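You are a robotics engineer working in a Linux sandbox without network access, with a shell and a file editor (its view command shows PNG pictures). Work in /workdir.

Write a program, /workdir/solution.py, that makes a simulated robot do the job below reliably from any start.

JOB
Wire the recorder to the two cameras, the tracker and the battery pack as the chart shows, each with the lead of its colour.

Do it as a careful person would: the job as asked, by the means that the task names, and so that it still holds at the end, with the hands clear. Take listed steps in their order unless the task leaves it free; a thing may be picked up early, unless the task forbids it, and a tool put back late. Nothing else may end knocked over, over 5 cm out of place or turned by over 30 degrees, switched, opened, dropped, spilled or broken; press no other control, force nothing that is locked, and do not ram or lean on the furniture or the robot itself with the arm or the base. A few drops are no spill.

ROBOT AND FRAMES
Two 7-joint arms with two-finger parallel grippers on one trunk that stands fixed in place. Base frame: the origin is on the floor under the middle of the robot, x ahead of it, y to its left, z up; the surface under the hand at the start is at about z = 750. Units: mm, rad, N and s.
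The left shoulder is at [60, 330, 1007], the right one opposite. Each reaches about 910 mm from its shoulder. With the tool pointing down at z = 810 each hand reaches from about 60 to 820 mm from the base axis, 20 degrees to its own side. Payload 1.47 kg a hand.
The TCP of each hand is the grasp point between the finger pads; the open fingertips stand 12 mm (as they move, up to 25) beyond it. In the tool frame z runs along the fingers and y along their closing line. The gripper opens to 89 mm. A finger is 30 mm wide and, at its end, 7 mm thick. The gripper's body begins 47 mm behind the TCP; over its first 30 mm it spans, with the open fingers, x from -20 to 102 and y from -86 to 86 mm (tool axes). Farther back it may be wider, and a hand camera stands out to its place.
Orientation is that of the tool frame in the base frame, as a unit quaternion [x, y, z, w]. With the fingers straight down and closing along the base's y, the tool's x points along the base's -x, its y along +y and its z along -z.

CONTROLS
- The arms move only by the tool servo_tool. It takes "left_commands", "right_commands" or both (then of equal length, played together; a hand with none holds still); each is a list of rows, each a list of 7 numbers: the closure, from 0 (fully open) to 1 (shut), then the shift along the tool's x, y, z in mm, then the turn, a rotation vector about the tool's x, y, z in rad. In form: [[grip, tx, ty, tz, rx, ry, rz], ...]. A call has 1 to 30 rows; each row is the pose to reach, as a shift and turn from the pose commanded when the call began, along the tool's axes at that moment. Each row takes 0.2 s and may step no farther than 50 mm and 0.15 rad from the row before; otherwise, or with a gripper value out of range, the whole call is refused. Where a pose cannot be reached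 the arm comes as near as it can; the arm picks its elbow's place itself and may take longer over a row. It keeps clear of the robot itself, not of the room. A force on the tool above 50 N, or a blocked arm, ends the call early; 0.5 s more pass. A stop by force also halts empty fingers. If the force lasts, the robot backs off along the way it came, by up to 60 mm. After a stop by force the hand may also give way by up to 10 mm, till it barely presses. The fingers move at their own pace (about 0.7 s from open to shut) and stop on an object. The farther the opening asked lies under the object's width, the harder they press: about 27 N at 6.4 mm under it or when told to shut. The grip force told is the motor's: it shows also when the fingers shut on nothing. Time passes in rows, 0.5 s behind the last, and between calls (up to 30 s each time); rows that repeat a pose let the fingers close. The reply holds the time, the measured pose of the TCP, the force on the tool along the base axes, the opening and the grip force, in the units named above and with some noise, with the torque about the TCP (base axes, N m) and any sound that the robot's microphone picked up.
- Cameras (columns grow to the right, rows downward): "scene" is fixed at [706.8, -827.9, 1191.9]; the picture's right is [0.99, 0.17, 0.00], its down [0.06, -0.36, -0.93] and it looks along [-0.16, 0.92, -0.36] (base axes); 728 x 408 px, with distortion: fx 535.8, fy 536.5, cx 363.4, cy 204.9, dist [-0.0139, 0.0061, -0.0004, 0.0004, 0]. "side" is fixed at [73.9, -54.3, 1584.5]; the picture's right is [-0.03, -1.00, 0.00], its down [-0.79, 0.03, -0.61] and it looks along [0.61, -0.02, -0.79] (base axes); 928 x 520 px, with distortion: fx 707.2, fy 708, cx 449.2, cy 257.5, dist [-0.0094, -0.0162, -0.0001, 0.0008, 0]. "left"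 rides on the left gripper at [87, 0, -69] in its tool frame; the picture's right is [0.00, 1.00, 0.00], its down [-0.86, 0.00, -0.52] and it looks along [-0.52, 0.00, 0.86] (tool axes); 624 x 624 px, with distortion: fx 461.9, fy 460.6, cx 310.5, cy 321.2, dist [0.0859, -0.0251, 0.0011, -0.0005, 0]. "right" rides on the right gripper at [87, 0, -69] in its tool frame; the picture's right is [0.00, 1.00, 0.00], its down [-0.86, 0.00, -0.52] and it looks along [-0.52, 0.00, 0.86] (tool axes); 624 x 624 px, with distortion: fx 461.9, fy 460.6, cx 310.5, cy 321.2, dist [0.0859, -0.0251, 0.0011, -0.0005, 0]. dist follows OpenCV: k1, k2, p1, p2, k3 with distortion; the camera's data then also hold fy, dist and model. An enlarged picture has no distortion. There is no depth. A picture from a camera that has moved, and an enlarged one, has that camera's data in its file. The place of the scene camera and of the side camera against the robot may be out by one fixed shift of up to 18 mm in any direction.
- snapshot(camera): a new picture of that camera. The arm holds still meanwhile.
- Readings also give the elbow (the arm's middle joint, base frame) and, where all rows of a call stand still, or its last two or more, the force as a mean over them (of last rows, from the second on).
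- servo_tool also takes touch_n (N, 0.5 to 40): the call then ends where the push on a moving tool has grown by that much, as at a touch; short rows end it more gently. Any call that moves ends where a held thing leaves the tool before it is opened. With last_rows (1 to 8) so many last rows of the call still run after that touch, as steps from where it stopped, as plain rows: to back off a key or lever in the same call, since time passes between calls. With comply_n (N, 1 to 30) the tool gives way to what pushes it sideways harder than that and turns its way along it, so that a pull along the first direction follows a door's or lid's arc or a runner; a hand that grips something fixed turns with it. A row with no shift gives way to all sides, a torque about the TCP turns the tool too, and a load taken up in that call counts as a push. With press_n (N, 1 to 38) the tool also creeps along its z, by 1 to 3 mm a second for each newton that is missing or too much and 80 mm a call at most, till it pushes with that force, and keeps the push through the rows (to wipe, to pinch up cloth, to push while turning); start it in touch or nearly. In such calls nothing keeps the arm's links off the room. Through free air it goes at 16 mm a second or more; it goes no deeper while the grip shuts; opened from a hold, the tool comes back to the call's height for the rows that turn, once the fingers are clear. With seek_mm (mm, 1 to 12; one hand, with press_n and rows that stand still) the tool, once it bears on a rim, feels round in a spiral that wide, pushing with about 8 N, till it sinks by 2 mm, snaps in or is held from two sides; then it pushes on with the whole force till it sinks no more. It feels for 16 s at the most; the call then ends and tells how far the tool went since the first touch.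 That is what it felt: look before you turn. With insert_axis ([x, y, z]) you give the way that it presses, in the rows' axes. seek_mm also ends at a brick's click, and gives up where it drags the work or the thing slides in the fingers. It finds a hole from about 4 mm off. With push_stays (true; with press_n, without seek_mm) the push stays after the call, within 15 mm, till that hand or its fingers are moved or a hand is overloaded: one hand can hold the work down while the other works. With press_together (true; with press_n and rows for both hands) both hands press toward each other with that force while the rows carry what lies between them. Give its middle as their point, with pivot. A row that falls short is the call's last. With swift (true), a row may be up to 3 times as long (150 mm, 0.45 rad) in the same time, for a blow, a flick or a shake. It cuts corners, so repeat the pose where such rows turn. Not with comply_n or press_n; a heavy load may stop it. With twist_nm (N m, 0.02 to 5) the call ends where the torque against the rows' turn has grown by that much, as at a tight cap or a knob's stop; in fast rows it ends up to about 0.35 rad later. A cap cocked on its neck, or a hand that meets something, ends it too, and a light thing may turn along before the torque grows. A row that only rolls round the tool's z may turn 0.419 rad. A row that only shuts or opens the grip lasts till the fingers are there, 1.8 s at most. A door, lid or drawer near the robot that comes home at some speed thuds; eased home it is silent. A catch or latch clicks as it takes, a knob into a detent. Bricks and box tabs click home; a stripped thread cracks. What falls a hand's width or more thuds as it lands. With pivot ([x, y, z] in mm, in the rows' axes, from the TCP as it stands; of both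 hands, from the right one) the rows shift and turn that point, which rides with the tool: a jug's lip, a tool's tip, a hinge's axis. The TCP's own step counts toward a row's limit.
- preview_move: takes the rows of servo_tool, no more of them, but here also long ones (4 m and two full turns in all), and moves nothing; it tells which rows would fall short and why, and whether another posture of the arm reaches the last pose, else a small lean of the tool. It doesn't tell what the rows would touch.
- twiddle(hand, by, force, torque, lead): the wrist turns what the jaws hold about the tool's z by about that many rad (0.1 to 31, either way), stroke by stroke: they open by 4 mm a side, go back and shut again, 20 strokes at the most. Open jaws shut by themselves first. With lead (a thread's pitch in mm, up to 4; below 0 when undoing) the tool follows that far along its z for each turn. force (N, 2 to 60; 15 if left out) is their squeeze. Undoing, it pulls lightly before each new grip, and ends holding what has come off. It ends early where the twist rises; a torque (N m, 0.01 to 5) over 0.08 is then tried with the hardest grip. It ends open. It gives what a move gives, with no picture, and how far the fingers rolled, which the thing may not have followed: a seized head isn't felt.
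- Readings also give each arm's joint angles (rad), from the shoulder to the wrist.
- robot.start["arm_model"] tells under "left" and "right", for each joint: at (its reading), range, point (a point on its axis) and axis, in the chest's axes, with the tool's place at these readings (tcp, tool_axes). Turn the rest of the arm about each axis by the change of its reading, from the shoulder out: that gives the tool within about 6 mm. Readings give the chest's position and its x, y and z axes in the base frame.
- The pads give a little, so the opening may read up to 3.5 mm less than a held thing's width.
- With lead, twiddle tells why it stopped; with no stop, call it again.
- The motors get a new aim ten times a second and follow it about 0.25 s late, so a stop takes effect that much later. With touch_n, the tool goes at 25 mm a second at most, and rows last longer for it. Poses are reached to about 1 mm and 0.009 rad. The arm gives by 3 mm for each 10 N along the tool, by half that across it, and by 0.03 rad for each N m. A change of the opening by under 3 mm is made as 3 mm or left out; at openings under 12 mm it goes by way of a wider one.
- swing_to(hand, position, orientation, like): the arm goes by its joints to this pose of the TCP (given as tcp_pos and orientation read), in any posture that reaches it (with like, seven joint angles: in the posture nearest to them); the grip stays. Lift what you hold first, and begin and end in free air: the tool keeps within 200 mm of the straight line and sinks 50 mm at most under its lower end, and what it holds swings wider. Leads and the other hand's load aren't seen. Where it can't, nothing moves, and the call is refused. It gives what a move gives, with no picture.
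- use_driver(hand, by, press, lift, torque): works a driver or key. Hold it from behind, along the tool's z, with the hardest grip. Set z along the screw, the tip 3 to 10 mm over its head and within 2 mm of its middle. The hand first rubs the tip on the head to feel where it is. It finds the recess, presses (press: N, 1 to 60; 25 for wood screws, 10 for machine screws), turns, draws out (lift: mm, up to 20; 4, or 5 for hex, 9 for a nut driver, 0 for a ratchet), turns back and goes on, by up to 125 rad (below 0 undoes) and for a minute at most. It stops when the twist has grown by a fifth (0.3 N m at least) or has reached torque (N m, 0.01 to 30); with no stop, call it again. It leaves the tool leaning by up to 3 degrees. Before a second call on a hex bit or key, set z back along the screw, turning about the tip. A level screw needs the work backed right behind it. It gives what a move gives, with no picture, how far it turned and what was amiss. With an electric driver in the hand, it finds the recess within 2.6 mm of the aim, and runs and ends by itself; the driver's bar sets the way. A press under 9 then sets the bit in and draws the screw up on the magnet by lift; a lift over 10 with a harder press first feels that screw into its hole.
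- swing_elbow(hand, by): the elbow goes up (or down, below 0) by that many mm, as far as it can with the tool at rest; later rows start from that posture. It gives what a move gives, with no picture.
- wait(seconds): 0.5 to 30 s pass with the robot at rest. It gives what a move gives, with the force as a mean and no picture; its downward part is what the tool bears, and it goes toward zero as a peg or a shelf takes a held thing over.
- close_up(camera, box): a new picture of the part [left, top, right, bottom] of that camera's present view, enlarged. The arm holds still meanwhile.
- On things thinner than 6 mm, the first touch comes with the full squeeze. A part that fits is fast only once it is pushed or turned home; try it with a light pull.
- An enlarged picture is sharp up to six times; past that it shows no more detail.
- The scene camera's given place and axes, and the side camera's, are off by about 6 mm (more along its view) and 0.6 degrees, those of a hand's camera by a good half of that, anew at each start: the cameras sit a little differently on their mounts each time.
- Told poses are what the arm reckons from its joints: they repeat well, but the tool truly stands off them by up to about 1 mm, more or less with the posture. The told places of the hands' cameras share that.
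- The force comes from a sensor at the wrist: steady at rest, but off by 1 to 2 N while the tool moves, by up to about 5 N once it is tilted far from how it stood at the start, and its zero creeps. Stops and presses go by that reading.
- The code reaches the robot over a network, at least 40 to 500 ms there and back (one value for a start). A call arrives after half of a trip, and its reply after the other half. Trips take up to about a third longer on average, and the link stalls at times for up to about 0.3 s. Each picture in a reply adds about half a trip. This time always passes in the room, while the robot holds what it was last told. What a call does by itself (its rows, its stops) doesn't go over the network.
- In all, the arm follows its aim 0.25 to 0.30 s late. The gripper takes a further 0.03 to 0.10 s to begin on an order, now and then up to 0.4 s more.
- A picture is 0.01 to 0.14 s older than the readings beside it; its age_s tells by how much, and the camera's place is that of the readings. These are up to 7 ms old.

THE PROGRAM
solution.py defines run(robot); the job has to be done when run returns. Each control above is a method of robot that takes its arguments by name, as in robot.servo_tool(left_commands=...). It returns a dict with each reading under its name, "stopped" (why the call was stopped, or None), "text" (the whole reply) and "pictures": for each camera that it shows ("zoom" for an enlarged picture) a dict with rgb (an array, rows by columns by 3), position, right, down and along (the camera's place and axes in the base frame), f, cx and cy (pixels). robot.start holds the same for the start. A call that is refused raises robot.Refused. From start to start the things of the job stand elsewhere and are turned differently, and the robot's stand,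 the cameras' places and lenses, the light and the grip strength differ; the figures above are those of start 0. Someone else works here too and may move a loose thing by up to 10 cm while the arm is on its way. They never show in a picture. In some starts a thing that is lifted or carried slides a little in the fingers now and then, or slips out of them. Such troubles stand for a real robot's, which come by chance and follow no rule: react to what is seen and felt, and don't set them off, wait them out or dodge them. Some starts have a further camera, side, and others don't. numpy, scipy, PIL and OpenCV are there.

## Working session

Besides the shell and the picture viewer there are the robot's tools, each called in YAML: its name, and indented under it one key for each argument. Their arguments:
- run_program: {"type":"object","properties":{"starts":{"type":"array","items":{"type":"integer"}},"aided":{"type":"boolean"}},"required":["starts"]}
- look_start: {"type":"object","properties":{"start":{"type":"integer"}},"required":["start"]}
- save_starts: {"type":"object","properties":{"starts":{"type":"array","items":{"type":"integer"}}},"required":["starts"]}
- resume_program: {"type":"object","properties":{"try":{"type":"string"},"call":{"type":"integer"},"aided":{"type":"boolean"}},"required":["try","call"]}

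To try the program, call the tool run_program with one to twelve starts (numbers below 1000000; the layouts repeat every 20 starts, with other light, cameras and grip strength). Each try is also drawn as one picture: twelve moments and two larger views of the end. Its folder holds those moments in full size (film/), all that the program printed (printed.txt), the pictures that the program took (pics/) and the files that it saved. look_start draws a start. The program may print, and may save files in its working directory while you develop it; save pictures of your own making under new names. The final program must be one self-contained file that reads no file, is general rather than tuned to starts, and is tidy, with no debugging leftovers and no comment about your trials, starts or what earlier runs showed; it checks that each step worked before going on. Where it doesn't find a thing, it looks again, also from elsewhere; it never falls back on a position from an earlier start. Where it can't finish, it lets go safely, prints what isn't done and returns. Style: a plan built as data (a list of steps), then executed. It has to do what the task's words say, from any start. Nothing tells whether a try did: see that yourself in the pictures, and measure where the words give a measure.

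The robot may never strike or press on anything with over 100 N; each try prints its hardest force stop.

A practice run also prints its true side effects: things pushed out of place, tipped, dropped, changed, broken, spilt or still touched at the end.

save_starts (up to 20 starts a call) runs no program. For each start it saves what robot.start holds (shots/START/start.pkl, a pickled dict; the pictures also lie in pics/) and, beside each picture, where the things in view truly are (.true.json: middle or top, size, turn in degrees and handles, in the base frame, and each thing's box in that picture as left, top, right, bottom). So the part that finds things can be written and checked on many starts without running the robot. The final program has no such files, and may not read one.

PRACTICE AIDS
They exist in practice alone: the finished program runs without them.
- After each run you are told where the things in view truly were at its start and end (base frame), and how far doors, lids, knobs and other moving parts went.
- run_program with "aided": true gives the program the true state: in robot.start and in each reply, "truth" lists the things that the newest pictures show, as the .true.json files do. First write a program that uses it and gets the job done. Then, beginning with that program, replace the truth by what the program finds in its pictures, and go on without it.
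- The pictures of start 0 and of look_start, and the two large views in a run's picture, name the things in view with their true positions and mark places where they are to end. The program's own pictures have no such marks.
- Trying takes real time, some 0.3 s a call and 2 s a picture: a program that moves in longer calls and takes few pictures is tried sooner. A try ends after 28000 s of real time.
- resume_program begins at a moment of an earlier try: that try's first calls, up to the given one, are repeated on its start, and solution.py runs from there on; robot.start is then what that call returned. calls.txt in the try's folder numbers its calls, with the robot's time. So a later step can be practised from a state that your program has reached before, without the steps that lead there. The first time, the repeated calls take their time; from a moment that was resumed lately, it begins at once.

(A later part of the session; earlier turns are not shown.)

```bash
cd /workdir; cat src/10_base.py src/50_arms.py
```

```text
"""Wire the recorder to the cameras, the tracker and the battery pack as the chart shows.

The rail is found and the hand cameras are calibrated on its sockets, the chart is read, and then
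each lead is lifted over the rail with both hands and its plugs are pushed home one after the other.

Rail coordinates: u runs along the rail from the tracker's socket, v from the devices' front faces
backwards, z up from the table. Lengths are in mm and angles in degrees.
"""
import contextlib
import itertools
from collections import namedtuple

import cv2
import numpy as np
from scipy import ndimage, sparse
from scipy.optimize import least_squares
from scipy.sparse.csgraph import dijkstra
from scipy.spatial.transform import Rotation

Kind = namedtuple("Kind", "name width height nose hole")
NET = Kind("network", 16, 14, 13, (12.8, 9.0))
USB_A = Kind("USB-A", 17, 11, 9, (13.0, 5.5))
USB_C = Kind("USB-C", 14, 10, 6, (9.3, 3.6))
BARREL = Kind("barrel", 13, 13, 10, (6.4, 6.4))
BODY, BOOT, CABLE_RADIUS = 28, 10, 2.0

Socket = namedtuple("Socket", "name u kind shade")
SOCKETS = [
    Socket("tracker", 0, NET, 1.0),
    Socket("camera B", 85, USB_C, 0.45),
    Socket("recorder NET", 165, NET, 0.2),
    Socket("recorder CAM A", 205, USB_A, 0.2),
    Socket("recorder CAM B", 245, USB_A, 0.2),
    Socket("recorder POWER", 285, BARREL, 0.2),
    Socket("camera A", 365, USB_C, 0.45),
    Socket("battery", 450, BARREL, 0.15),
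]
SOCKET_Z = 35
DEVICE_SPANS = [(-23, 23), (62, 108), (142, 308), (342, 388), (427, 473)]
DEVICE_DEPTH, DEVICE_TOP = 50, 62
TABLE_Z = 750
HANDS = ("left", "right")
UP = np.array([0.0, 0.0, 1.0])


class Trouble(Exception):
    """A step did not work out."""


# ---------------------------------------------------------------- geometry

def unit(vector):
    return vector / np.linalg.norm(vector)


def toward(heading):
    return np.array([np.cos(np.radians(heading)), np.sin(np.radians(heading)), 0.0])


def heading_of(vector):
    return np.degrees(np.arctan2(vector[1], vector[0]))


def nearest_turn(angle, reference):
    """The angle, give or take whole turns, that lies nearest to the reference."""
    return angle + 360 * np.round((reference - angle) / 360)


def turn_between(first, second):
    return abs(nearest_turn(first, second) - second)


def axes_of(angles):
    """Axes (ahead, left, up) for a heading, a pitch (nose up) and a roll."""
    heading, pitch, roll = angles
    return Rotation.from_euler("ZYX", [heading, -pitch, roll], degrees=True).as_matrix()


def angles_of(axes):
    return Rotation.from_matrix(axes).as_euler("ZYX", degrees=True) * [1, -1, 1]


class Frame:
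    """A place with axes, given in the frame that holds it."""

    def __init__(self, origin, axes):
        self.origin, self.axes = np.array(origin, float), np.array(axes, float)

    def out(self, points):
        return np.asarray(points, float) @ self.axes.T + self.origin

    def into(self, points):
        return (np.asarray(points, float) - self.origin) @ self.axes

    def __mul__(self, inner):
        return Frame(self.out(inner.origin), self.axes @ inner.axes)

    def inverse(self):
        return Frame(-self.origin @ self.axes, self.axes.T)

    def nudged(self, change):
        """This frame after a shift (mm) and a turn (degrees) along and about its own axes."""
        return self * Frame(change[:3], Rotation.from_rotvec(change[3:], degrees=True).as_matrix())


def pose(position, heading=0.0, pitch=0.0, roll=0.0):
    return Frame(position, axes_of((heading, pitch, roll)))


def grid(first, second, z, step):
    """Points of a level plane; rows run along the second axis, columns along the first."""
    a, b = np.meshgrid(np.arange(*first, step), np.arange(*second, step))
    return np.stack([a, b, np.full(a.shape, float(z))], -1)


class View:
    """A picture with its camera model."""

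    def __init__(self, picture, hand, wide_open=True, darkest=38):
        self.hand, self.rgb, self.wide_open, self.darkest = hand, picture["rgb"], wide_open, darkest
        left, _, right = np.linalg.svd(np.array([picture[k] for k in ("right", "down", "along")]).T)
        self.told = Frame(picture["position"], left @ right)
        self.frame, self.colours = self.told, None
        self.focal = np.array([picture["f"], picture.get("fy", picture["f"])])
        self.centre = np.array([picture["cx"], picture["cy"]])
        self.dist = np.zeros(5) if picture.get("dist") is None else np.array(picture["dist"], float)

    def project(self, points, frame=None):
        local = (frame or self.frame).into(points)
        depth = np.maximum(local[..., 2], 1e-3)
        x, y = np.clip(local[..., 0] / depth, -1.2, 1.2), np.clip(local[..., 1] / depth, -1.2, 1.2)
        k1, k2, p1, p2, k3 = self.dist
        r2 = x * x + y * y
        gain = 1 + r2 * (k1 + r2 * (k2 + r2 * k3))
        bent = np.stack([x * gain + 2 * p1 * x * y + p2 * (r2 + 2 * x * x),
                         y * gain + p1 * (r2 + 2 * y * y) + 2 * p2 * x * y], -1)
        return bent * self.focal + self.centre

    def sample(self, points, image=None):
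        """The picture, or a map of it, at a grid of points, and which of them lie within it."""
        pixels = self.project(points).astype(np.float32)
        inside = ((pixels > 0) & (pixels < np.array(self.rgb.shape[1::-1]) - 1)).all(-1)
        colours = cv2.remap(self.rgb if image is None else image, pixels[..., 0], pixels[..., 1], cv2.INTER_LINEAR)
        return colours.astype(np.float32), inside

    def scale_at(self, point):
        """Pixels to the millimetre."""
        return self.focal[0] / np.linalg.norm(point - self.frame.origin)

    def at_height(self, point, z):
        """The point at that height on the same line of sight."""
        camera = self.frame.origin
        return camera + (point - camera) * (z - camera[2]) / (point[2] - camera[2])

    def past_fingers(self, points):
        """Which points are not hidden by the hand's own fingers."""
        local = self.frame.into(points)
        x, y = abs(local[..., 0] / local[..., 2]), local[..., 1] / local[..., 2]
        return (y < 0.14) | ((x < 0.31) & self.wide_open)


# ---------------------------------------------------------------- moving the arms

TOOL_TO_HAND = np.diag([-1.0, 1.0, -1.0])
CAMERA_AT, CAMERA_TILT = np.array([-87.0, 0, 69]), 31
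FULL_OPENING = 89
WRIST_UP, REACH = 247, 705
PARKED = {"left": pose((-140, 40, 260), 175), "right": pose((470, -50, 240), 190)}


def aimed(target, heading, tilt, distance):
    """The hand's place that has its camera look at the target, tilted so far from straight down."""
    pitch = tilt - CAMERA_TILT
    camera = np.array(target, float) + distance * axes_of((heading, tilt, 0))[:, 2]
    return pose(camera - axes_of((heading, pitch, 0)) @ CAMERA_AT, heading, pitch)


class Arms:
    """Both arms, driven in a working frame. A hand's frame has its fingers down and its camera behind."""

    def __init__(self, robot):
        self.robot, self.reading = robot, robot.start
        self.base = pose((0, 0, 0))
        self.mounts = {hand: np.zeros(6) for hand in HANDS}
        self.closure = {hand: max(0.0, 1 - self.width(hand) / FULL_OPENING) for hand in HANDS}
        self.cameras = {hand: self.place(hand).inverse() * View(robot.start["pictures"][hand], hand).told
                        for hand in HANDS}
        chest = np.array(robot.start["chest position"])
        self.shoulders = {hand: chest + robot.start["arm_model"][hand]["point"][0] for hand in HANDS}
        self.held = {}

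    def place(self, hand):
        axes = Rotation.from_quat(self.reading[hand + "_orientation"]).as_matrix() @ TOOL_TO_HAND
        return self.base.inverse() * Frame(self.reading[hand + "_tcp_pos"], axes)

    def width(self, hand):
        return self.reading[hand + "_gripper_width"]

    def force(self, hand):
        return np.array(self.reading[hand + "_contact_force"]) @ self.base.axes

    def holds(self, hand):
        """Whether the plug that a hand took is still between its fingers."""
        if hand in self.held and self.width(hand) < self.held[hand].across - 2.5:
            del self.held[hand]
        return hand in self.held

    def inward(self, hand, position):
        """The heading from a position to the hand's shoulder."""
        return heading_of(self.base.into(self.shoulders[hand]) - position)

    def easy_heading(self, hand, position):
        """The heading that leaves the last wrist joint in the middle of its range."""
        return self.inward(hand, position) - 12 * (hand == "left")

    def spare_reach(self, hand, place):
        return REACH - np.linalg.norm(place.out(WRIST_UP * UP) - self.base.into(self.shoulders[hand]))

    def drawn_in(self, hand, place, suits=lambda place: True):
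        """The place, shifted towards the shoulder until it is within reach and suits."""
        for _ in range(30):
            if self.spare_reach(hand, place) >= 0 and suits(place):
                break
            place = pose(10 * toward(self.inward(hand, place.origin))) * place
        return place

    def way(self, hand, goal):
        """Position and angles of a hand now and at its goal, with headings that don't wind up the wrist."""
        wound = np.degrees(self.reading[hand + "_joint angles"][-1]) * (1 if hand == "left" else -1)
        ends = np.array([np.r_[place.origin, angles_of(place.axes)] for place in (self.place(hand), goal)])
        middle = self.easy_heading(hand, ends[0, :3])
        ends[0, 3] = nearest_turn(ends[0, 3], middle + wound)
        ends[1, 3] = nearest_turn(ends[1, 3], nearest_turn(self.easy_heading(hand, ends[1, :3]), middle))
        return ends

    def row(self, hand, place):
        step = self.place(hand).inverse() * place
        turn = Rotation.from_matrix(step.axes).as_rotvec()
        return [self.closure[hand], *map(float, TOOL_TO_HAND @ step.origin), *map(float, TOOL_TO_HAND @ turn)]

    def play(self, rows, **options):
        loads = {hand: self.held[hand] for hand in rows if hand in self.held}
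        self.reading = self.robot.servo_tool(**{hand + "_commands": r for hand, r in rows.items()}, **options)
        for hand, plug in loads.items():
            if not self.holds(hand):
                raise Trouble(f"the {plug.colour} plug slipped out of the {hand} hand")
        return not self.reading["stopped"]

    def try_move(self, goals, step=45, turn=8, **options):
        """Take hands straight to their goals, and tell whether they got there."""
        for _ in range(8):
            ways = {hand: self.way(hand, goal) for hand, goal in goals.items()}
            count = max(1 + int(max(np.linalg.norm((b - a)[:3]) / step, abs(b - a)[3:].sum() / turn))
                        for a, b in ways.values())
            parts = np.arange(1, min(count, 20) + 1)[:, None] / count
            rows = {hand: [self.row(hand, pose(point[:3], *point[3:])) for point in a + parts * (b - a)]
                    for hand, (a, b) in ways.items()}
            if not self.play(rows, **options):
                return False
            if count <= 20:
                break
        return all(np.linalg.norm(self.place(hand).origin - goal.origin) < 8 for hand, goal in goals.items())

    def move(self, goals, **options):
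        if not self.try_move(goals, **options):
            raise Trouble("a hand did not get where it was sent")

    def shift(self, hand, by, step=20):
        """Shift a hand from where it was last told to be."""
        count = 1 + int(np.linalg.norm(by) / step)
        along = TOOL_TO_HAND @ (np.array(by, float) @ self.place(hand).axes)
        self.play({hand: [[self.closure[hand], *map(float, along * k / count), 0, 0, 0] for k in range(1, count + 1)]})

    def rise(self, hand, z):
        lacking = z - self.place(hand).origin[2]
        if lacking > 10:
            self.try_move({hand: self.drawn_in(hand, pose(lacking * UP) * self.place(hand))}, step=25)

    def park(self, hand):
        """Take an empty hand up and out of the way; by its joints if it can't go there straight."""
        goal = PARKED[hand]
        if np.linalg.norm(self.place(hand).origin - goal.origin) < 8:
            return
        self.rise(hand, 130)
        if not self.try_move({hand: goal}):
            goal = self.base * goal
            self.reading = self.robot.swing_to(
                hand=hand, position=goal.origin.tolist(), like=list(self.robot.start[hand + "_joint angles"]),
                orientation=Rotation.from_matrix(goal.axes @ TOOL_TO_HAND).as_quat().tolist())

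    def jaws(self, hand, opening):
        if opening:
            self.held.pop(hand, None)
        if not opening or abs(opening - self.width(hand)) > 0.8:
            self.closure[hand] = float(np.clip(1 - opening / FULL_OPENING, 0, 1))
            self.play({hand: [[self.closure[hand], 0, 0, 0, 0, 0, 0]]})

    def rest(self):
        self.reading = self.robot.wait(seconds=0.5)

    def look_from(self, hand, place):
        """A picture taken with the hand at a place, or as near to it as it gets."""
        self.try_move({hand: place})
        self.rest()
        view = View(self.robot.snapshot(camera=hand)["pictures"][hand], hand, self.width(hand) > 85)
        view.frame = self.base.inverse() * view.told.nudged(self.mounts[hand])
        return view

    def look_in_hand(self, hand, point, radius=34):
        """An enlarged picture of what the fingers hold; the point and the view are in the hand's frame."""
        lens = View(self.robot.start["pictures"][hand], hand)
        lens.frame = self.cameras[hand].nudged(self.mounts[hand])
        half = radius * lens.scale_at(point)
        middle = np.clip(lens.project(point), half, np.array(lens.rgb.shape[1::-1]) - half)
        reply = self.robot.close_up(camera=hand, box=[int(x) for x in np.r_[middle - half, middle + half]])
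        view = View(reply["pictures"]["zoom"], hand, darkest=12)
        view.frame = lens.frame
        return view
```

```bash
cd /workdir; cat src/30_leads.py src/40_grasp.py
```

```text
# ---------------------------------------------------------------- the chart, the leads and their plugs

COLOURS = ("red", "green", "blue", "yellow")
CHART_LEAN = 27


def ramp(value, middle, width):
    return np.clip((value - middle) / width + 0.5, 0, 1)


def hues(view):
    """Redness and blueness against green, as log ratios, so that shade does not matter."""
    logs = np.log(cv2.GaussianBlur(view.rgb.astype(np.float32), (0, 0), 0.7) + 0.26 * view.darkest)
    return logs[..., 0] - logs[..., 1], logs[..., 2] - logs[..., 1]


def colour_maps(view):
    """For each pixel, how far (0 to 1) it has each lead's colour. Wood, grey and glare share one tint."""
    if view.colours is None:
        red, blue = hues(view)
        tint = -blue - 2 * red
        tint -= np.clip(np.median(tint), -0.15, 0.15)
        lit = ramp(cv2.GaussianBlur(view.rgb, (0, 0), 1.0).max(-1), view.darkest, 0.42 * view.darkest)
        view.colours = np.stack([
            ramp(-tint, 0.45, 0.4),
            ramp(tint, 0.48, 0.4) * ramp(-red, 0.14, 0.1) * ramp(-blue, -0.05, 0.1),
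            ramp(blue - red, 0.42, 0.3) * ramp(blue, 0.12, 0.1),
            ramp(tint, 0.28, 0.25) * ramp(red, -0.08, 0.08) * ramp(-blue, 0.3, 0.2)], -1) * lit[..., None]
    return view.colours


def behind_devices(view, points):
    """Which points the devices hide from the camera."""
    camera, hidden = view.frame.origin, False
    for z in np.linspace(10, DEVICE_TOP + 2, 7):
        part = (z - points[..., 2]) / (camera[2] - points[..., 2])
        u, v = (points[..., k] + part * (camera[k] - points[..., k]) for k in (0, 1))
        hidden = hidden | ((part > 0) & (v > 1) & (v < DEVICE_DEPTH - 1)
                           & np.any([(u > a) & (u < b) for a, b in DEVICE_SPANS], axis=0))
    return hidden


def find_chart(view):
    """The chart's frame: its origin on the foot line, x along that line and z out of its face."""
    paleness = np.minimum(hues(view)[1], 0)
    strip = grid((-130, 131), (-130, 130), 0, 1.0)[:, ::10]
    best = (0.1, None)
    for yaw in np.arange(-24, 24.1, 1.0):
        across = pose((190, 300, 0), yaw)
        values, inside = view.sample(across.out(strip), paleness)
        step = np.r_[np.linspace(0.2, 1, 9), 0, -np.linspace(1, 0.2, 9)]
        profile = ndimage.median_filter(values, (41, 1), mode="nearest").mean(1)
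        rise = np.convolve(profile, step / step[:9].sum(), "same") \
            * ndimage.minimum_filter1d(inside.all(1), len(step), mode="constant")
        if rise.max() > best[0]:
            best = rise.max(), pose(across.out(strip[rise.argmax(), 13]), yaw, 0, 90 - CHART_LEAN)
    return best[1]


def read_chart(view, chart):
    """The colour of each socket's plug symbol, from left to right, or None if that is not plain."""
    maps, inside = view.sample(chart.out(grid((-350, 350), (60, 290), 0, 1.0)), colour_maps(view))
    symbols = []
    for k, colour in enumerate(COLOURS):
        thick = ndimage.binary_opening((maps[..., k] > 0.5) & inside, np.ones((10, 8)))
        labels, count = ndimage.label(thick)
        if count != 2:
            return None
        symbols += [(col, colour) for _, col in ndimage.center_of_mass(thick, labels, [1, 2])]
    return [colour for _, colour in sorted(symbols)]


class TableMap:
    """The lead colours on the table top, at one pixel a millimetre, put together from some views."""

    def __init__(self, views, chart, area=((-120, 570), (-230, 340))):
        self.views, self.points = views, grid(*area, 5, 1.0)
        self.corner = self.points[0, 0, :2]
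        self.maps = np.zeros(self.points.shape[:2] + (len(COLOURS),), np.float32)
        self.source = np.full(self.points.shape[:2], -1)
        nearest = np.full(self.source.shape, np.inf)
        for k, view in enumerate(views):
            maps, inside = view.sample(self.points, colour_maps(view))
            distance = np.linalg.norm(self.points - view.frame.origin, axis=-1)
            better = inside & view.past_fingers(self.points) & ~behind_devices(view, self.points) \
                & (chart.into(self.points)[..., 2] > 0) & (distance < nearest)
            self.maps[better], self.source[better], nearest[better] = maps[better], k, distance[better]

    def cell(self, points):
        cells = np.round(np.asarray(points)[..., :2] - self.corner).astype(int)
        rows, cols = self.source.shape
        return np.clip(cells[..., 1], 0, rows - 1), np.clip(cells[..., 0], 0, cols - 1)

    def view_of(self, point):
        return self.views[self.source[self.cell(point)]]

    def of(self, colour):
        return self.maps[..., COLOURS.index(colour)]

    def besides(self, colour):
        return np.delete(self.maps, COLOURS.index(colour), -1).max(-1)

    def plugs(self, colour, kinds, seated):
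        """The plugs of that colour that lie on the table, best first."""
        own = self.of(colour)
        thick = cv2.GaussianBlur(own, (0, 0), 5)
        window = grid((-36, 37), (-36, 37), 0, 1.0)
        found = []
        for _ in range(4):
            row, col = np.unravel_index(thick.argmax(), thick.shape)
            if thick[row, col] < 0.5:
                break
            cv2.circle(thick, (int(col), int(row)), 22, 0, -1)
            patch = cv2.getRectSubPix(own, (89, 89), (float(col), float(row)))
            trials = []
            for heading in range(0, 360, 8):
                x, y, _ = np.moveaxis(pose((0, 0, 0), heading).into(window), -1, 0)
                shape = (abs(x) < 14) & (abs(y) < 7) | (x < 0) & (x > -32) & (abs(y) < 3)
                around = (abs(x) < 32) & (abs(y) < 13) & ~shape
                score = cv2.matchTemplate(patch, (shape - 0.6 * around).astype(np.float32), cv2.TM_CCORR)
                _, best, _, at = cv2.minMaxLoc(score)
                trials.append((best, heading, at))
            _, heading, at = max(trials)
            middle = self.points[row, col] + [at[0] - 8, at[1] - 8, 0]
            view = self.view_of(self.points[row, col])
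            if any(np.linalg.norm(view.at_height(middle, SOCKET_Z) - [s.u, -BODY / 2, SOCKET_Z]) < 14 for s in seated):
                continue
            plug = lying_plug(view, colour, kinds, pose(middle + BODY / 2 * toward(heading), heading))
            if plug.misfit < 0.3 and all(np.linalg.norm(plug.middle - other.middle) > 10 for other in found):
                found.append(plug)
        return sorted(found, key=lambda plug: plug.misfit)

    def cable(self, colour):
        """Points of that lead's cable, away from its plugs."""
        own = self.of(colour)
        bulk = ndimage.maximum_filter(cv2.GaussianBlur(own, (0, 0), 5) > 0.5, 45)
        return self.points[(own > 0.6) & ~bulk]

    def covers(self, colour, first, second):
        """How many mm of the cable between two points each other lead covers."""
        own, others = cv2.GaussianBlur(self.of(colour), (0, 0), 1.2), self.besides(colour)
        gap = np.where(cv2.dilate(others, np.ones((3, 3))) > 0.4, 0.25, np.where(self.source < 0, 0.12, 0.02))
        cost = (1 / np.maximum(own ** 2, gap)).ravel()
        index = np.arange(cost.size).reshape(own.shape)
        pairs = [(index[:, :-1], index[:, 1:], 1), (index[:-1], index[1:], 1),
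                 (index[:-1, :-1], index[1:, 1:], 1.414), (index[:-1, 1:], index[1:, :-1], 1.414)]
        a, b = (np.concatenate([pair[k].ravel() for pair in pairs]) for k in (0, 1))
        lengths = np.concatenate([np.full(pair[0].size, pair[2]) for pair in pairs])
        graph = sparse.csr_matrix((lengths * (cost[a] + cost[b]), (a, b)), shape=(cost.size,) * 2)
        before = dijkstra(graph, False, index[self.cell(second)], return_predecessors=True)[1]
        chain = [index[self.cell(first)]]
        while before[chain[-1]] >= 0:
            chain.append(before[chain[-1]])
        shown = self.maps.reshape(-1, len(COLOURS))[chain]
        return dict(zip(COLOURS, (shown[shown[:, COLOURS.index(colour)] < 0.3] > 0.4).sum(0)))


class Plug:
    """A plug; its frame sits in the middle of the body's front face, with x along the nose."""

    def __init__(self, colour, kind, frame, on_side=False, misfit=0.0):
        self.colour, self.kind, self.frame, self.on_side, self.misfit = colour, kind, frame, on_side, misfit
        self.tip, self.middle, self.tail = frame.out([[x, 0, 0] for x in (kind.nose, -BODY / 2, -BODY - BOOT)])
        self.heading = heading_of(frame.axes[:, 0])
        self.across, self.tall = (kind.height, kind.width) if on_side else (kind.width, kind.height)

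    def at(self, frame, misfit=0.0):
        return Plug(self.colour, self.kind, frame, self.on_side, misfit)


def box_corners(*spans):
    return np.array(list(itertools.product(*spans)), float)


def plug_parts(plug, rounding=2.0):
    """Point clouds whose hulls are the body, the boot and the first bit of cable."""
    ball = np.array([unit(p) for p in box_corners(*[(-1, 0, 1)] * 3) if p.any()])
    corners = box_corners(*[(-1, 1)] * 3) * (np.array([BODY, plug.across, plug.tall]) / 2 - rounding)
    body = (corners[:, None] + rounding * ball).reshape(-1, 3) - [BODY / 2, 0, 0]
    turn = np.linspace(0, 2 * np.pi, 12, endpoint=False)

    def ring(x, radius):
        return np.stack([np.full(12, x), radius * np.cos(turn), radius * np.sin(turn)], -1)

    return [body, np.r_[ring(-BODY, 3.6), ring(-BODY - BOOT, 2.6)],
            np.r_[ring(-BODY - BOOT, CABLE_RADIUS), ring(-BODY - BOOT - 8, CABLE_RADIUS)]]


def outside(view, cloud, pixels):
    """How far, in pixels, each pixel lies outside the outline of a convex part."""
    projected = view.project(cloud)
    corners = projected[cv2.convexHull(projected.astype(np.float32), returnPoints=False).ravel()]
    edges = np.roll(corners, -1, 0) - corners
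    normals = np.stack([edges[:, 1], -edges[:, 0]], -1) / (np.linalg.norm(edges, axis=1)[:, None] + 1e-9)
    return (pixels @ normals.T - (corners * normals).sum(1)).max(1)


def fit_outline(view, plug, spreads, held=False):
    """The plug, nudged along the axes that have a spread until its outline fits the patch of its colour.

    The pads mirror a held plug, so only the strip between them counts then."""
    maps, parts, index = colour_maps(view), plug_parts(plug), COLOURS.index(plug.colour)
    own, others = maps[..., index], np.delete(maps, index, -1).max(-1)
    section = np.array([1, plug.across / 2, plug.tall / 2])
    nose = box_corners((0, plug.kind.nose), (-0.84, 0.84), (-0.66, 0.66)) * section
    strip = box_corners((-BODY - BOOT - 4, 8), (-0.8, 0.8), (-1, 1)) * section
    scale, free = view.scale_at(plug.middle), np.flatnonzero(spreads)

    def placed(values):
        change = np.zeros(6)
        change[free] = values[:-1]
        return plug.frame.nudged(change)

    def outline(frame, pixels):
        return np.min([outside(view, frame.out(part), pixels) for part in parts], axis=0)

    values, misfit = np.zeros(len(free) + 1), 1.0
    for blur in np.maximum(0.8, scale * np.array([2.5, 0.8, 0.2] if held else [1.5, 0.2])):
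        frame = placed(values)
        shown = view.project(frame.out(np.r_[parts[0], parts[1]]))
        low = np.maximum(shown.min(0) - 4 * blur - scale, 0)
        high = np.minimum(shown.max(0) + 4 * blur + scale, np.array(own.shape[::-1]) - 1)
        if (high - low).min() < 4:
            return plug.at(frame, 1.0)
        stride = max(1, int(blur * 0.8))
        pixels = grid((int(low[0]), high[0]), (int(low[1]), high[1]), 0, stride)[..., :2].reshape(-1, 2)
        pixels = pixels[abs(outline(frame, pixels)) < 3 * blur + scale]
        cells = tuple(pixels.astype(int).T[::-1])
        weight = 1 - cv2.GaussianBlur(others, (0, 0), blur)[cells]
        if frame.into(view.frame.origin)[0] > 0:
            weight = weight * ramp(outside(view, frame.out(nose), pixels), blur, 2 * blur)
        if held:
            weight = weight * (outside(view, frame.out(strip), pixels) < 0)
        seen = cv2.GaussianBlur(own, (0, 0), blur * 0.7)[cells]
        if weight.sum() < 20:
            return plug.at(frame, 1.0)
        weight *= 40 / np.sqrt(len(pixels))

        def errors(values):
            inside = 0.5 - 0.5 * np.tanh((outline(placed(values), pixels) - values[-1]) / blur)
            return np.r_[weight * (inside - seen), values / np.r_[np.array(spreads)[free], 0.3]]

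        fit = least_squares(lambda shifted: errors(shifted - 10), values + 10, diff_step=1e-3, xtol=1e-3, max_nfev=20)
        values = fit.x - 10
        misfit = np.sqrt((fit.fun[:-len(values)] ** 2).sum() / (weight ** 2).sum())
    return plug.at(placed(values), misfit)


def lying_plug(view, colour, kinds, guess):
    """The plug, flat or on its side, that best fits the picture near the guess."""
    plugs = []
    for kind, on_side in itertools.product(sorted(set(kinds)), (False, True)):
        if not (on_side and kind is BARREL):
            plug = Plug(colour, kind, guess, on_side)
            lying = plug.at(Frame(view.at_height(guess.origin, plug.tall / 2), guess.axes))
            plugs.append(fit_outline(view, lying, [10, 10, 0, 0, 0, 30]))
    return min(plugs, key=lambda plug: plug.misfit * (1.3 if plug.on_side else 1))


def seen_in_socket(view, socket, colour):
    """Whether the picture shows a plug of that colour in the socket."""
    plug = Plug(colour, socket.kind, pose((socket.u, 0, SOCKET_Z), 90))
    fitted = fit_outline(view, plug, [5, 2, 0, 0, 0, 3])
    LOG('SOCKET', socket.name, fitted.frame.origin, fitted.heading, fitted.misfit)  #dev
    return fitted.misfit < 0.45 and np.linalg.norm(fitted.frame.origin - plug.frame.origin) < 6

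# ---------------------------------------------------------------- choosing grasps

FINGER_END = 24.7
GRASP_BEHIND = 20
WRIST_TURN = 145
Grasp = namedtuple("Grasp", "place opening cost")


def finger_ends(opening):
    """Points on the ends of both fingers, in the hand's frame."""
    return np.array([(x, side * (opening / 2 + y), -FINGER_END)
                     for x in np.linspace(-15, 15, 9) for side in (-1, 1) for y in (0, 3.5, 7)])


def hand_shape(opening):
    """Points on the outside of the hand, in the hand's frame."""
    pad = opening / 2
    knuckle = 52 + 0.4 * opening
    profile = [(0, pad + 7, 15), (12, pad + 7, 15), (13, pad + 13, 15), (30, pad + 13, 15), (48, pad + 14, 15),
               (55, pad + 21, 17), (62, pad + 27, 20), (64, (pad + 27 + knuckle) / 2, 20), (64, knuckle, 20),
               (72, knuckle, 20), (100, 55, 35), (160, 55, 45), (230, 65, 65)]
    points = [(x * depth, side * y, height - FINGER_END) for height, y, depth in profile
              for x in np.linspace(-1, 1, 7) for side in (-1, 1)]
    return np.array(points + [(x, y, 72 - FINGER_END) for x in (-102, -72, -40) for y in (-17, 17)])


def box_distance(points, low, high):
    beyond = np.maximum(np.array(low) - points, points - np.array(high))
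    return np.linalg.norm(np.maximum(beyond, 0), axis=-1) + np.minimum(beyond.max(-1), 0)


def room_at(points, chart, seated):
    """How far the points keep from the rail, the chart and the plugs already in their sockets."""
    boxes = [((a, 0, 0), (b, DEVICE_DEPTH, DEVICE_TOP)) for a, b in DEVICE_SPANS]
    boxes += [((u - 11, 21, 0), (u + 11, 43, 65)) for u in (85, 365)]
    boxes += [((-38, 4, -5), (488, 45, 2))]
    boxes += [((s.u - 9, -BODY - 2 * BOOT, SOCKET_Z - 8), (s.u + 9, 0, SOCKET_Z + 8)) for s in seated]
    dome = np.linalg.norm(points - [0, 32, DEVICE_TOP], axis=-1) - 14.5
    return min(dome.min(), chart.into(points)[:, 2].min() - 4,
               *(box_distance(points, *box).min() for box in boxes))


def hand_over(point, heading, pitch, roll, opening, aside=0.0):
    """The hand's place that has its fingers around a point and just above the table."""
    axes = axes_of((heading, pitch, roll))
    height = 1.2 - (finger_ends(opening) @ axes[2]).min()
    return Frame(point + axes[:, 2] * (height - point[2]) / axes[2, 2] + aside * axes[:, 1], axes)


class GraspChooser:
    """Tries leans and openings for a grasp, against the reach, the fixed things and the other leads."""

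    def __init__(self, arms, table, chart, seated):
        self.arms, self.table, self.chart, self.seated = arms, table, chart, seated
        self.clutter = {colour: table.besides(colour) for colour in COLOURS}

    def best(self, hand, colour, point, heading, leans, gaps):
        if turn_between(heading, self.arms.easy_heading(hand, point)) > WRIST_TURN:
            return None
        clutter = self.clutter[colour]
        grasps = []
        for (pitch, roll), (opening, aside) in itertools.product(leans, gaps):
            place = hand_over(point, heading, pitch, roll, opening, aside)
            if self.arms.spare_reach(hand, place) < 0:
                continue
            shape = place.out(hand_shape(opening))
            room = min(room_at(shape + lift * place.axes[:, 2], self.chart, self.seated) for lift in (0, 8, 16))
            if room < 1.2:
                continue
            swept = place.out(np.concatenate([finger_ends(w) for w in (opening + 3, opening - 4, 4)]))
            touched = np.count_nonzero(clutter[self.table.cell(swept)] > 0.5)
            cost = abs(roll) + 0.6 * abs(pitch) + 2 * abs(aside) + 3 * max(0.0, 4 - room) - 0.3 * opening
            grasps.append(Grasp(place, opening, cost + (25 + touched) * (touched > 1)))
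        return min(grasps, key=lambda grasp: grasp.cost, default=None)

    def for_plug(self, hand, plug, backwards):
        """A grasp on a plug's body; backwards, the camera stands over the nose instead of the cable."""
        leans = [(pitch, roll) for pitch in (0, -8, 8, -16, 16) for roll in (0, -4, 4, -8, 8, -12, 12)]
        gaps = [(plug.across + 11, 0), (plug.across + 6, 0), (plug.across + 7, -2), (plug.across + 7, 2)]
        return self.best(hand, plug.colour, plug.frame.out([-GRASP_BEHIND, 0, 0]),
                         plug.heading + 180 * backwards, leans, gaps)

    def for_cable(self, hand, colour, near):
        """A pinch on a lead's cable, as close to a point as there is room for."""
        cable = self.table.cable(colour)
        grasps = []
        for point in cable[np.argsort(np.linalg.norm(cable - near, axis=1))][:800:16]:
            around = cable[np.linalg.norm(cable - point, axis=1) < 14]
            if len(around) < 40:
                continue
            middle = around.mean(0)
            heading = heading_of(np.linalg.svd(around - middle, full_matrices=False)[2][0])
            if turn_between(heading, self.arms.easy_heading(hand, middle)) > 90:
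                heading += 180
            grasp = self.best(hand, colour, middle, heading, [(0, 0), (0, -5), (0, 5)], [(14, 0), (14, -3), (14, 3)])
            if grasp:
                grasps.append(grasp._replace(cost=grasp.cost + 0.2 * np.linalg.norm(middle - near)))
        return min(grasps, key=lambda grasp: grasp.cost, default=None)
```

```bash
cd /workdir; cat src/60_bench.py src/70_plugs.py
```

```text
# ---------------------------------------------------------------- what is known of the bench

Lead = namedtuple("Lead", "plugs covers")
LOOKOUTS = [(500, 200, 480), (620, 220, 440), (420, 280, 500)]
SOCKET_VIEWS = {
    "right": [(370, 25, 45, 260), (420, 140, 42, 220), (380, 100, 58, 210), (300, 115, 38, 200)],
    "left": [(100, 90, 45, 240), (60, 55, 40, 200), (120, 90, 62, 210), (60, 135, 45, 200)],
}
CHART_VIEWS = [((220, 370, 150), 75, 65, 480), ((200, 370, 150), 90, 55, 430), ((220, 350, 130), 60, 60, 520)]

SURVEY_VIEWS = {"left": [(90, -25, 90), (90, 130, 270)], "right": [(350, -50, 180), (390, 130, 270)]}


class Bench:
    def __init__(self, arms):
        self.arms = arms
        self.rail_tries, self.rail_found = 0, False
        self.chart, self.wiring = None, {}
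        self.table, self.leads, self.seated = None, {}, set()

    def kinds(self, colour):
        return [socket.kind for socket in self.wiring[colour]]

    def empty_sockets(self, colour):
        return [socket for socket in self.wiring[colour] if socket not in self.seated]

    def chooser(self, table=None):
        return GraspChooser(self.arms, table or self.table, self.chart, self.seated)

    def room_for(self, place, opening):
        return room_at(place.out(hand_shape(opening)), self.chart, self.seated)

    def overview(self):
        """Pictures that look down on the table: at first those of the start, then new ones from elsewhere."""
        arms = self.arms
        arms.base, arms.mounts = pose((0, 0, 0)), {hand: np.zeros(6) for hand in HANDS}
        self.rail_tries += 1
        if self.rail_tries == 1:
            return [View(arms.robot.start["pictures"][hand], hand) for hand in HANDS]
        x, y, height = LOOKOUTS[(self.rail_tries - 2) % len(LOOKOUTS)]
        for hand in HANDS:
            arms.rise(hand, TABLE_Z + 280)
        return [arms.look_from(hand, aimed((x, side * y, TABLE_Z), 180, 0, height))
                for hand, side in zip(HANDS, (1, -1))]

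    def find_rail(self):
        """Find the rail roughly, then fix it and both hand cameras by looking into its sockets."""
        arms = self.arms
        arms.base = guess_rail(self.overview())
        sightings, error = [], np.inf
        for hand, views in SOCKET_VIEWS.items():
            for u, heading, tilt, distance in views:
                view = arms.look_from(hand, aimed((u, 0, SOCKET_Z), heading, tilt, distance))
                sightings += sight_sockets(view, 10 if sightings else 16)
                if sightings:
                    arms.base, arms.mounts, error = adjust(arms.base, sightings)
            if sum(view.hand == hand for view, _, _ in sightings) < 5 or error > 1.0:
                raise Trouble("the sockets are not where the rail seemed to be")
            if hand == "right":
                arms.park(hand)
        self.rail_found = True
        _pk.dump(dict(base=(arms.base.origin, arms.base.axes), mounts=arms.mounts), open('cal.pkl', 'wb'))  #dev
        LOG('CAL', arms.base.origin, angles_of(arms.base.axes)[0], arms.mounts, error, [sum(view.hand == hand for view, _, _ in sightings) for hand in HANDS])  #dev

    def read_chart(self):
        for aim in CHART_VIEWS:
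            view = self.arms.look_from("left", aimed(*aim))
            self.chart = find_chart(view)
            colours = self.chart and read_chart(view, self.chart)
            LOG('CHART', self.chart and self.chart.origin, self.chart and angles_of(self.chart.axes), colours)  #dev
            if colours:
                self.wiring = {colour: [s for s, c in zip(SOCKETS, colours) if c == colour] for colour in COLOURS}
                return
        raise Trouble("the chart could not be read")

    def survey(self):
        """Look down in front of the rail and behind it; note the loose leads and any socket that has emptied."""
        arms = self.arms
        views = []
        arms.park("right")
        for hand, aims in SURVEY_VIEWS.items():
            arms.jaws(hand, FULL_OPENING)
            arms.rise(hand, 130)
            views += [arms.look_from(hand, aimed((u, v, 0), heading, 0, 340)) for u, v, heading in aims]
            arms.park(hand)
        self.table = TableMap(views, self.chart)
        emptied = {socket for colour, sockets in self.wiring.items() for socket in sockets if socket in self.seated
                   and not seen_in_socket(self.table.view_of((socket.u, -BODY)), socket, colour)}
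        self.seated -= emptied
        self.leads = {colour: self.find_lead(colour) for colour in COLOURS if self.empty_sockets(colour)}
        if emptied:
            raise Trouble("a plug is no longer in its socket")

    def find_lead(self, colour):
        kinds = [socket.kind for socket in self.empty_sockets(colour)]
        plugs = sorted(self.table.plugs(colour, kinds, self.seated)[:len(kinds)], key=lambda plug: plug.middle[0])
        covers = self.table.covers(colour, plugs[0].tail, plugs[1].tail) if len(plugs) == 2 else {}
        LOG('LEAD', colour, [(p.kind.name, p.middle.round(), round(p.heading), p.on_side, round(p.misfit, 2)) for p in plugs], {c: int(n) for c, n in covers.items() if n})  #dev
        return Lead(plugs, covers)

    def look_at_plug(self, hand, expected, backwards):
        """Hover over the place of a plug and find it anew; gives the plug and the best grasp on it, if any."""
        arms = self.arms
        arms.jaws(hand, 35)
        for _ in range(3):
            near = expected.middle
            heading = expected.heading + 180 * backwards
            easy = arms.easy_heading(hand, near)
            hover = pose((near[0], near[1], 135), np.clip(nearest_turn(heading, easy), easy - 120, easy + 120))
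            if near[1] < 0:
                hover.origin[1] -= max(0.0, hover.out(CAMERA_AT)[1])
            view = arms.look_from(hand, arms.drawn_in(hand, hover, lambda place: self.room_for(place, 35) > 13))
            table = TableMap([view], self.chart, [(c - 160, c + 160) for c in near[:2]])
            plug = min(table.plugs(expected.colour, [expected.kind], self.seated), default=None,
                       key=lambda plug: np.linalg.norm(plug.middle - near))
            if plug is None:
                break
            LOG('SEEN', plug.colour, plug.kind.name, plug.on_side, plug.frame.out([(plug.kind.nose - 38) / 2, 0, 0]), plug.heading, plug.misfit)  #dev
            if np.linalg.norm((plug.middle - near)[:2]) < 35 and turn_between(plug.heading, expected.heading) < 30:
                return plug, self.chooser(table).for_plug(hand, plug, backwards)
            expected = plug
        raise Trouble(f"the {expected.colour} plug is not where it was")

# ---------------------------------------------------------------- handling single plugs

SLIDE_SPREADS = [3, 1, 3, 0, 8, 1]
SEARCH = [(0, 0), (0, -1.5), (0, 1.5), (1.5, 0), (-1.5, 0), (0, -3), (0, 3),
          (1.5, -1.5), (-1.5, -1.5), (1.5, 1.5), (-1.5, 1.5)]
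FEED, GIVE = 2.5, 0.2
FACE_PUSH, HARDEST_PUSH = 12, 21


class Fingers:
    """Takes plugs up, puts them down and pushes them home. Held plugs are kept in the hand's frame."""

    def __init__(self, arms, bench):
        self.arms, self.bench = arms, bench
        self.as_gripped = {}

    def close_on(self, hand, grasp):
        """Lower the fingers along their own line into a grasp and shut them, unless something is in the way."""
        arms = self.arms
        LOG('GRASP', grasp.place.origin, angles_of(grasp.place.axes), grasp.opening, grasp.cost)  #dev
        arms.jaws(hand, grasp.opening)
        arms.move({hand: grasp.place * pose(75 * UP)})
        for height, step in ((5, 5), (5, 3), (0, 2)):
            goal = grasp.place * pose(height * UP)
            if np.linalg.norm(arms.place(hand).origin - goal.origin) > 2:
                arms.try_move({hand: goal}, step=step, touch_n=5)
        if np.linalg.norm(arms.place(hand).origin - grasp.place.origin) > 4.5:
            return False
        arms.jaws(hand, 0)
        return True

    def let_go(self, hand, margin=9):
        arms = self.arms
        arms.jaws(hand, arms.width(hand) + margin)
        arms.shift(hand, 75 * arms.place(hand).axes[:, 2])

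    def pick(self, hand, plug, grasp, backwards):
        """Grip a plug, check the grip by its width and by a picture, and lift; tell whether that worked."""
        arms = self.arms
        if not self.close_on(hand, grasp):
            self.let_go(hand, 0)
            return False
        kind, width = plug.kind, arms.width(hand)
        lying = arms.place(hand).inverse() * plug.frame
        frame = pose(lying.origin * [1, 0, 1], 180 * backwards, angles_of(lying.axes)[1])
        plug = Plug(plug.colour, kind, frame, abs(width - kind.height) < abs(width - kind.width))
        view = arms.look_in_hand(hand, plug.middle)
        seen = fit_outline(view, plug, [6, 1, 0, 0, 0, 1], held=True)
        along = frame.into(seen.frame.origin)[0]
        LOG('GRIP', hand, kind.name, width, frame.origin, along, seen.misfit)  #dev
        if abs(width - plug.across) > 1.4 or abs(along) > 6 or seen.misfit > 0.4:
            self.let_go(hand)
            return False
        arms.held[hand] = plug.at(frame * pose((along, 0, 0)))
        self.as_gripped[hand] = arms.held[hand], fit_outline(view, seen, SLIDE_SPREADS, held=True)
        arms.move({hand: arms.place(hand) * pose(75 * UP)}, step=20)
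        return True

    def take(self, hand, plug, backwards):
        """Find a plug from close by and lift it; one that lies on its side is tipped over first."""
        for _ in range(5):
            plug, grasp = self.bench.look_at_plug(hand, plug, backwards)
            if grasp is None:
                raise Trouble(f"there is no room to grip the {plug.colour} plug")
            if self.pick(hand, plug, grasp, backwards):
                if not self.arms.held[hand].on_side:
                    return
                plug = self.put_down(hand, plug.frame.origin, plug.heading)
        raise Trouble(f"the {plug.colour} plug could not be gripped")

    def put_down(self, hand, spot, heading):
        """Set the held plug on the table near a spot, and give it as it should then lie."""
        arms, plug = self.arms, self.arms.held[hand]
        level = pose(plug.frame.origin, plug.heading)
        away = np.array([0, 1.0 if spot[1] > 0 else -1.0, 0])
        for distance, roll in itertools.product((0, 25, 50, 75), (50, -50) if plug.on_side else (0,)):
            lying = pose(spot + distance * away, heading)
            place = lying * pose((0, 0, 0), 0, 0, roll) * level.inverse()
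            place.origin[2] += 1.2 - place.out(hand_shape(plug.across + 9))[:, 2].min()
            if min(arms.spare_reach(hand, place), self.bench.room_for(place, plug.across + 9) - 1.2) > 0:
                break
        else:
            raise Trouble(f"there is no room to put the {plug.colour} plug down")
        arms.move({hand: pose(70 * UP) * place}, step=25)
        arms.move({hand: pose(20 * UP) * place}, step=15)
        arms.try_move({hand: place}, step=4, touch_n=4)
        self.let_go(hand)
        return Plug(plug.colour, plug.kind, lying)

    def follow_slide(self, hand):
        """Compare the held plug with how it looked when gripped; tell whether it is still plain how it sits."""
        gripped, before = self.as_gripped[hand]
        view = self.arms.look_in_hand(hand, self.arms.held[hand].middle)
        seen = fit_outline(view, before, SLIDE_SPREADS, held=True)
        frame = seen.frame * before.frame.inverse() * gripped.frame
        pitch = angles_of(frame.axes)[1]
        slid = gripped.at(pose(frame.origin * [1, 0, 1], gripped.heading, pitch))
        LOG('SLIDE', hand, slid.tip - gripped.tip, pitch - angles_of(gripped.frame.axes)[1], seen.misfit)  #dev
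        if np.linalg.norm(slid.tip - gripped.tip) > 0.9 or abs(pitch - angles_of(gripped.frame.axes)[1]) > 5:
            self.arms.held[hand] = slid
        return seen.misfit < 0.4

    def place_at(self, hand, socket, gap):
        """The hand's place that has the held plug's nose so far before the socket; a round one may roll."""
        plug = self.arms.held[hand]
        for roll in (0, -6, -12, -18, -24) if socket.kind is BARREL else (0,):
            turned = pose((socket.u, 0, SOCKET_Z), 90, 0, roll) * plug.frame.inverse()
            if self.arms.spare_reach(hand, turned) > 5:
                break
        return pose((0, -plug.kind.nose - gap, 0)) * turned

    def push_in(self, hand, aim):
        """Feed the held plug along the line of the aim, giving way to the side, and tell whether it is fast."""
        arms, tip = self.arms, self.arms.held[hand].tip
        zero, at = arms.force(hand), arms.place(hand).out(tip)
        force, met = np.zeros(3), None
        for _ in range(30):
            if met is None:
                last_free, sent = at, np.zeros(3)
            by = (0.6 * (aim - at) if met is None else GIVE * force) * [1, 0, 1] + [0, FEED, 0]
            arms.shift(hand, by)
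            sent, at, force = sent + by, arms.place(hand).out(tip), arms.force(hand) - zero
            LOG('PUSH', at, force)  #dev
            snapped = "snap" in arms.reading["text"]
            if met is None and -force[1] > 2.5:
                met = at[1]
            if snapped or met is not None and -force[1] > (FACE_PUSH if at[1] < met + 1 else HARDEST_PUSH):
                break
        arms.shift(hand, at - last_free - sent - [0, 4, 0])
        fast = snapped and at[1] - arms.place(hand).out(tip)[1] < 1.8
        LOG('END', snapped, fast, arms.place(hand).out(tip), arms.force(hand) - zero)  #dev
        if not fast:
            arms.shift(hand, (0, last_free[1] - at[1] - 8, 0), step=6)
        for _ in range(5 * fast):
            force = arms.force(hand) - zero
            if np.linalg.norm(force) < 2:
                break
            arms.shift(hand, force * [GIVE, 3 * GIVE, GIVE])
        return fast

    def find_socket(self, hand, socket):
        """Bring the held plug before its socket and try it there and round about."""
        arms = self.arms
        arms.move({hand: pose((0, 0, 35)) * self.place_at(hand, socket, 24)}, step=25)
        if not self.follow_slide(hand):
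            return False
        plug = arms.held[hand]
        home = self.place_at(hand, socket, -plug.kind.nose)
        if abs(angles_of(home.axes)[1]) > 22 or self.bench.room_for(home, plug.across) < 0.5:
            return False
        arms.move({hand: self.place_at(hand, socket, 14)}, step=12)
        return any(self.push_in(hand, np.array([socket.u + du, 0, SOCKET_Z + dz])) for du, dz in SEARCH)

    def put_before(self, hand, socket):
        return self.put_down(hand, np.array([socket.u, -socket.kind.nose - 25, 0]), 90)

    def plug_in(self, hand, socket):
        """Push the held plug home; if it has shifted too much for that, set it down and grip it anew."""
        for attempt in range(3):
            if attempt:
                backwards = abs(self.arms.held[hand].heading) > 90
                self.take(hand, self.put_before(hand, socket), backwards)
            if self.find_socket(hand, socket):
                self.bench.seated.add(socket)
                self.let_go(hand)
                self.arms.park(hand)
                return
        raise Trouble(f"the plug did not go into the {socket.name} socket")
```

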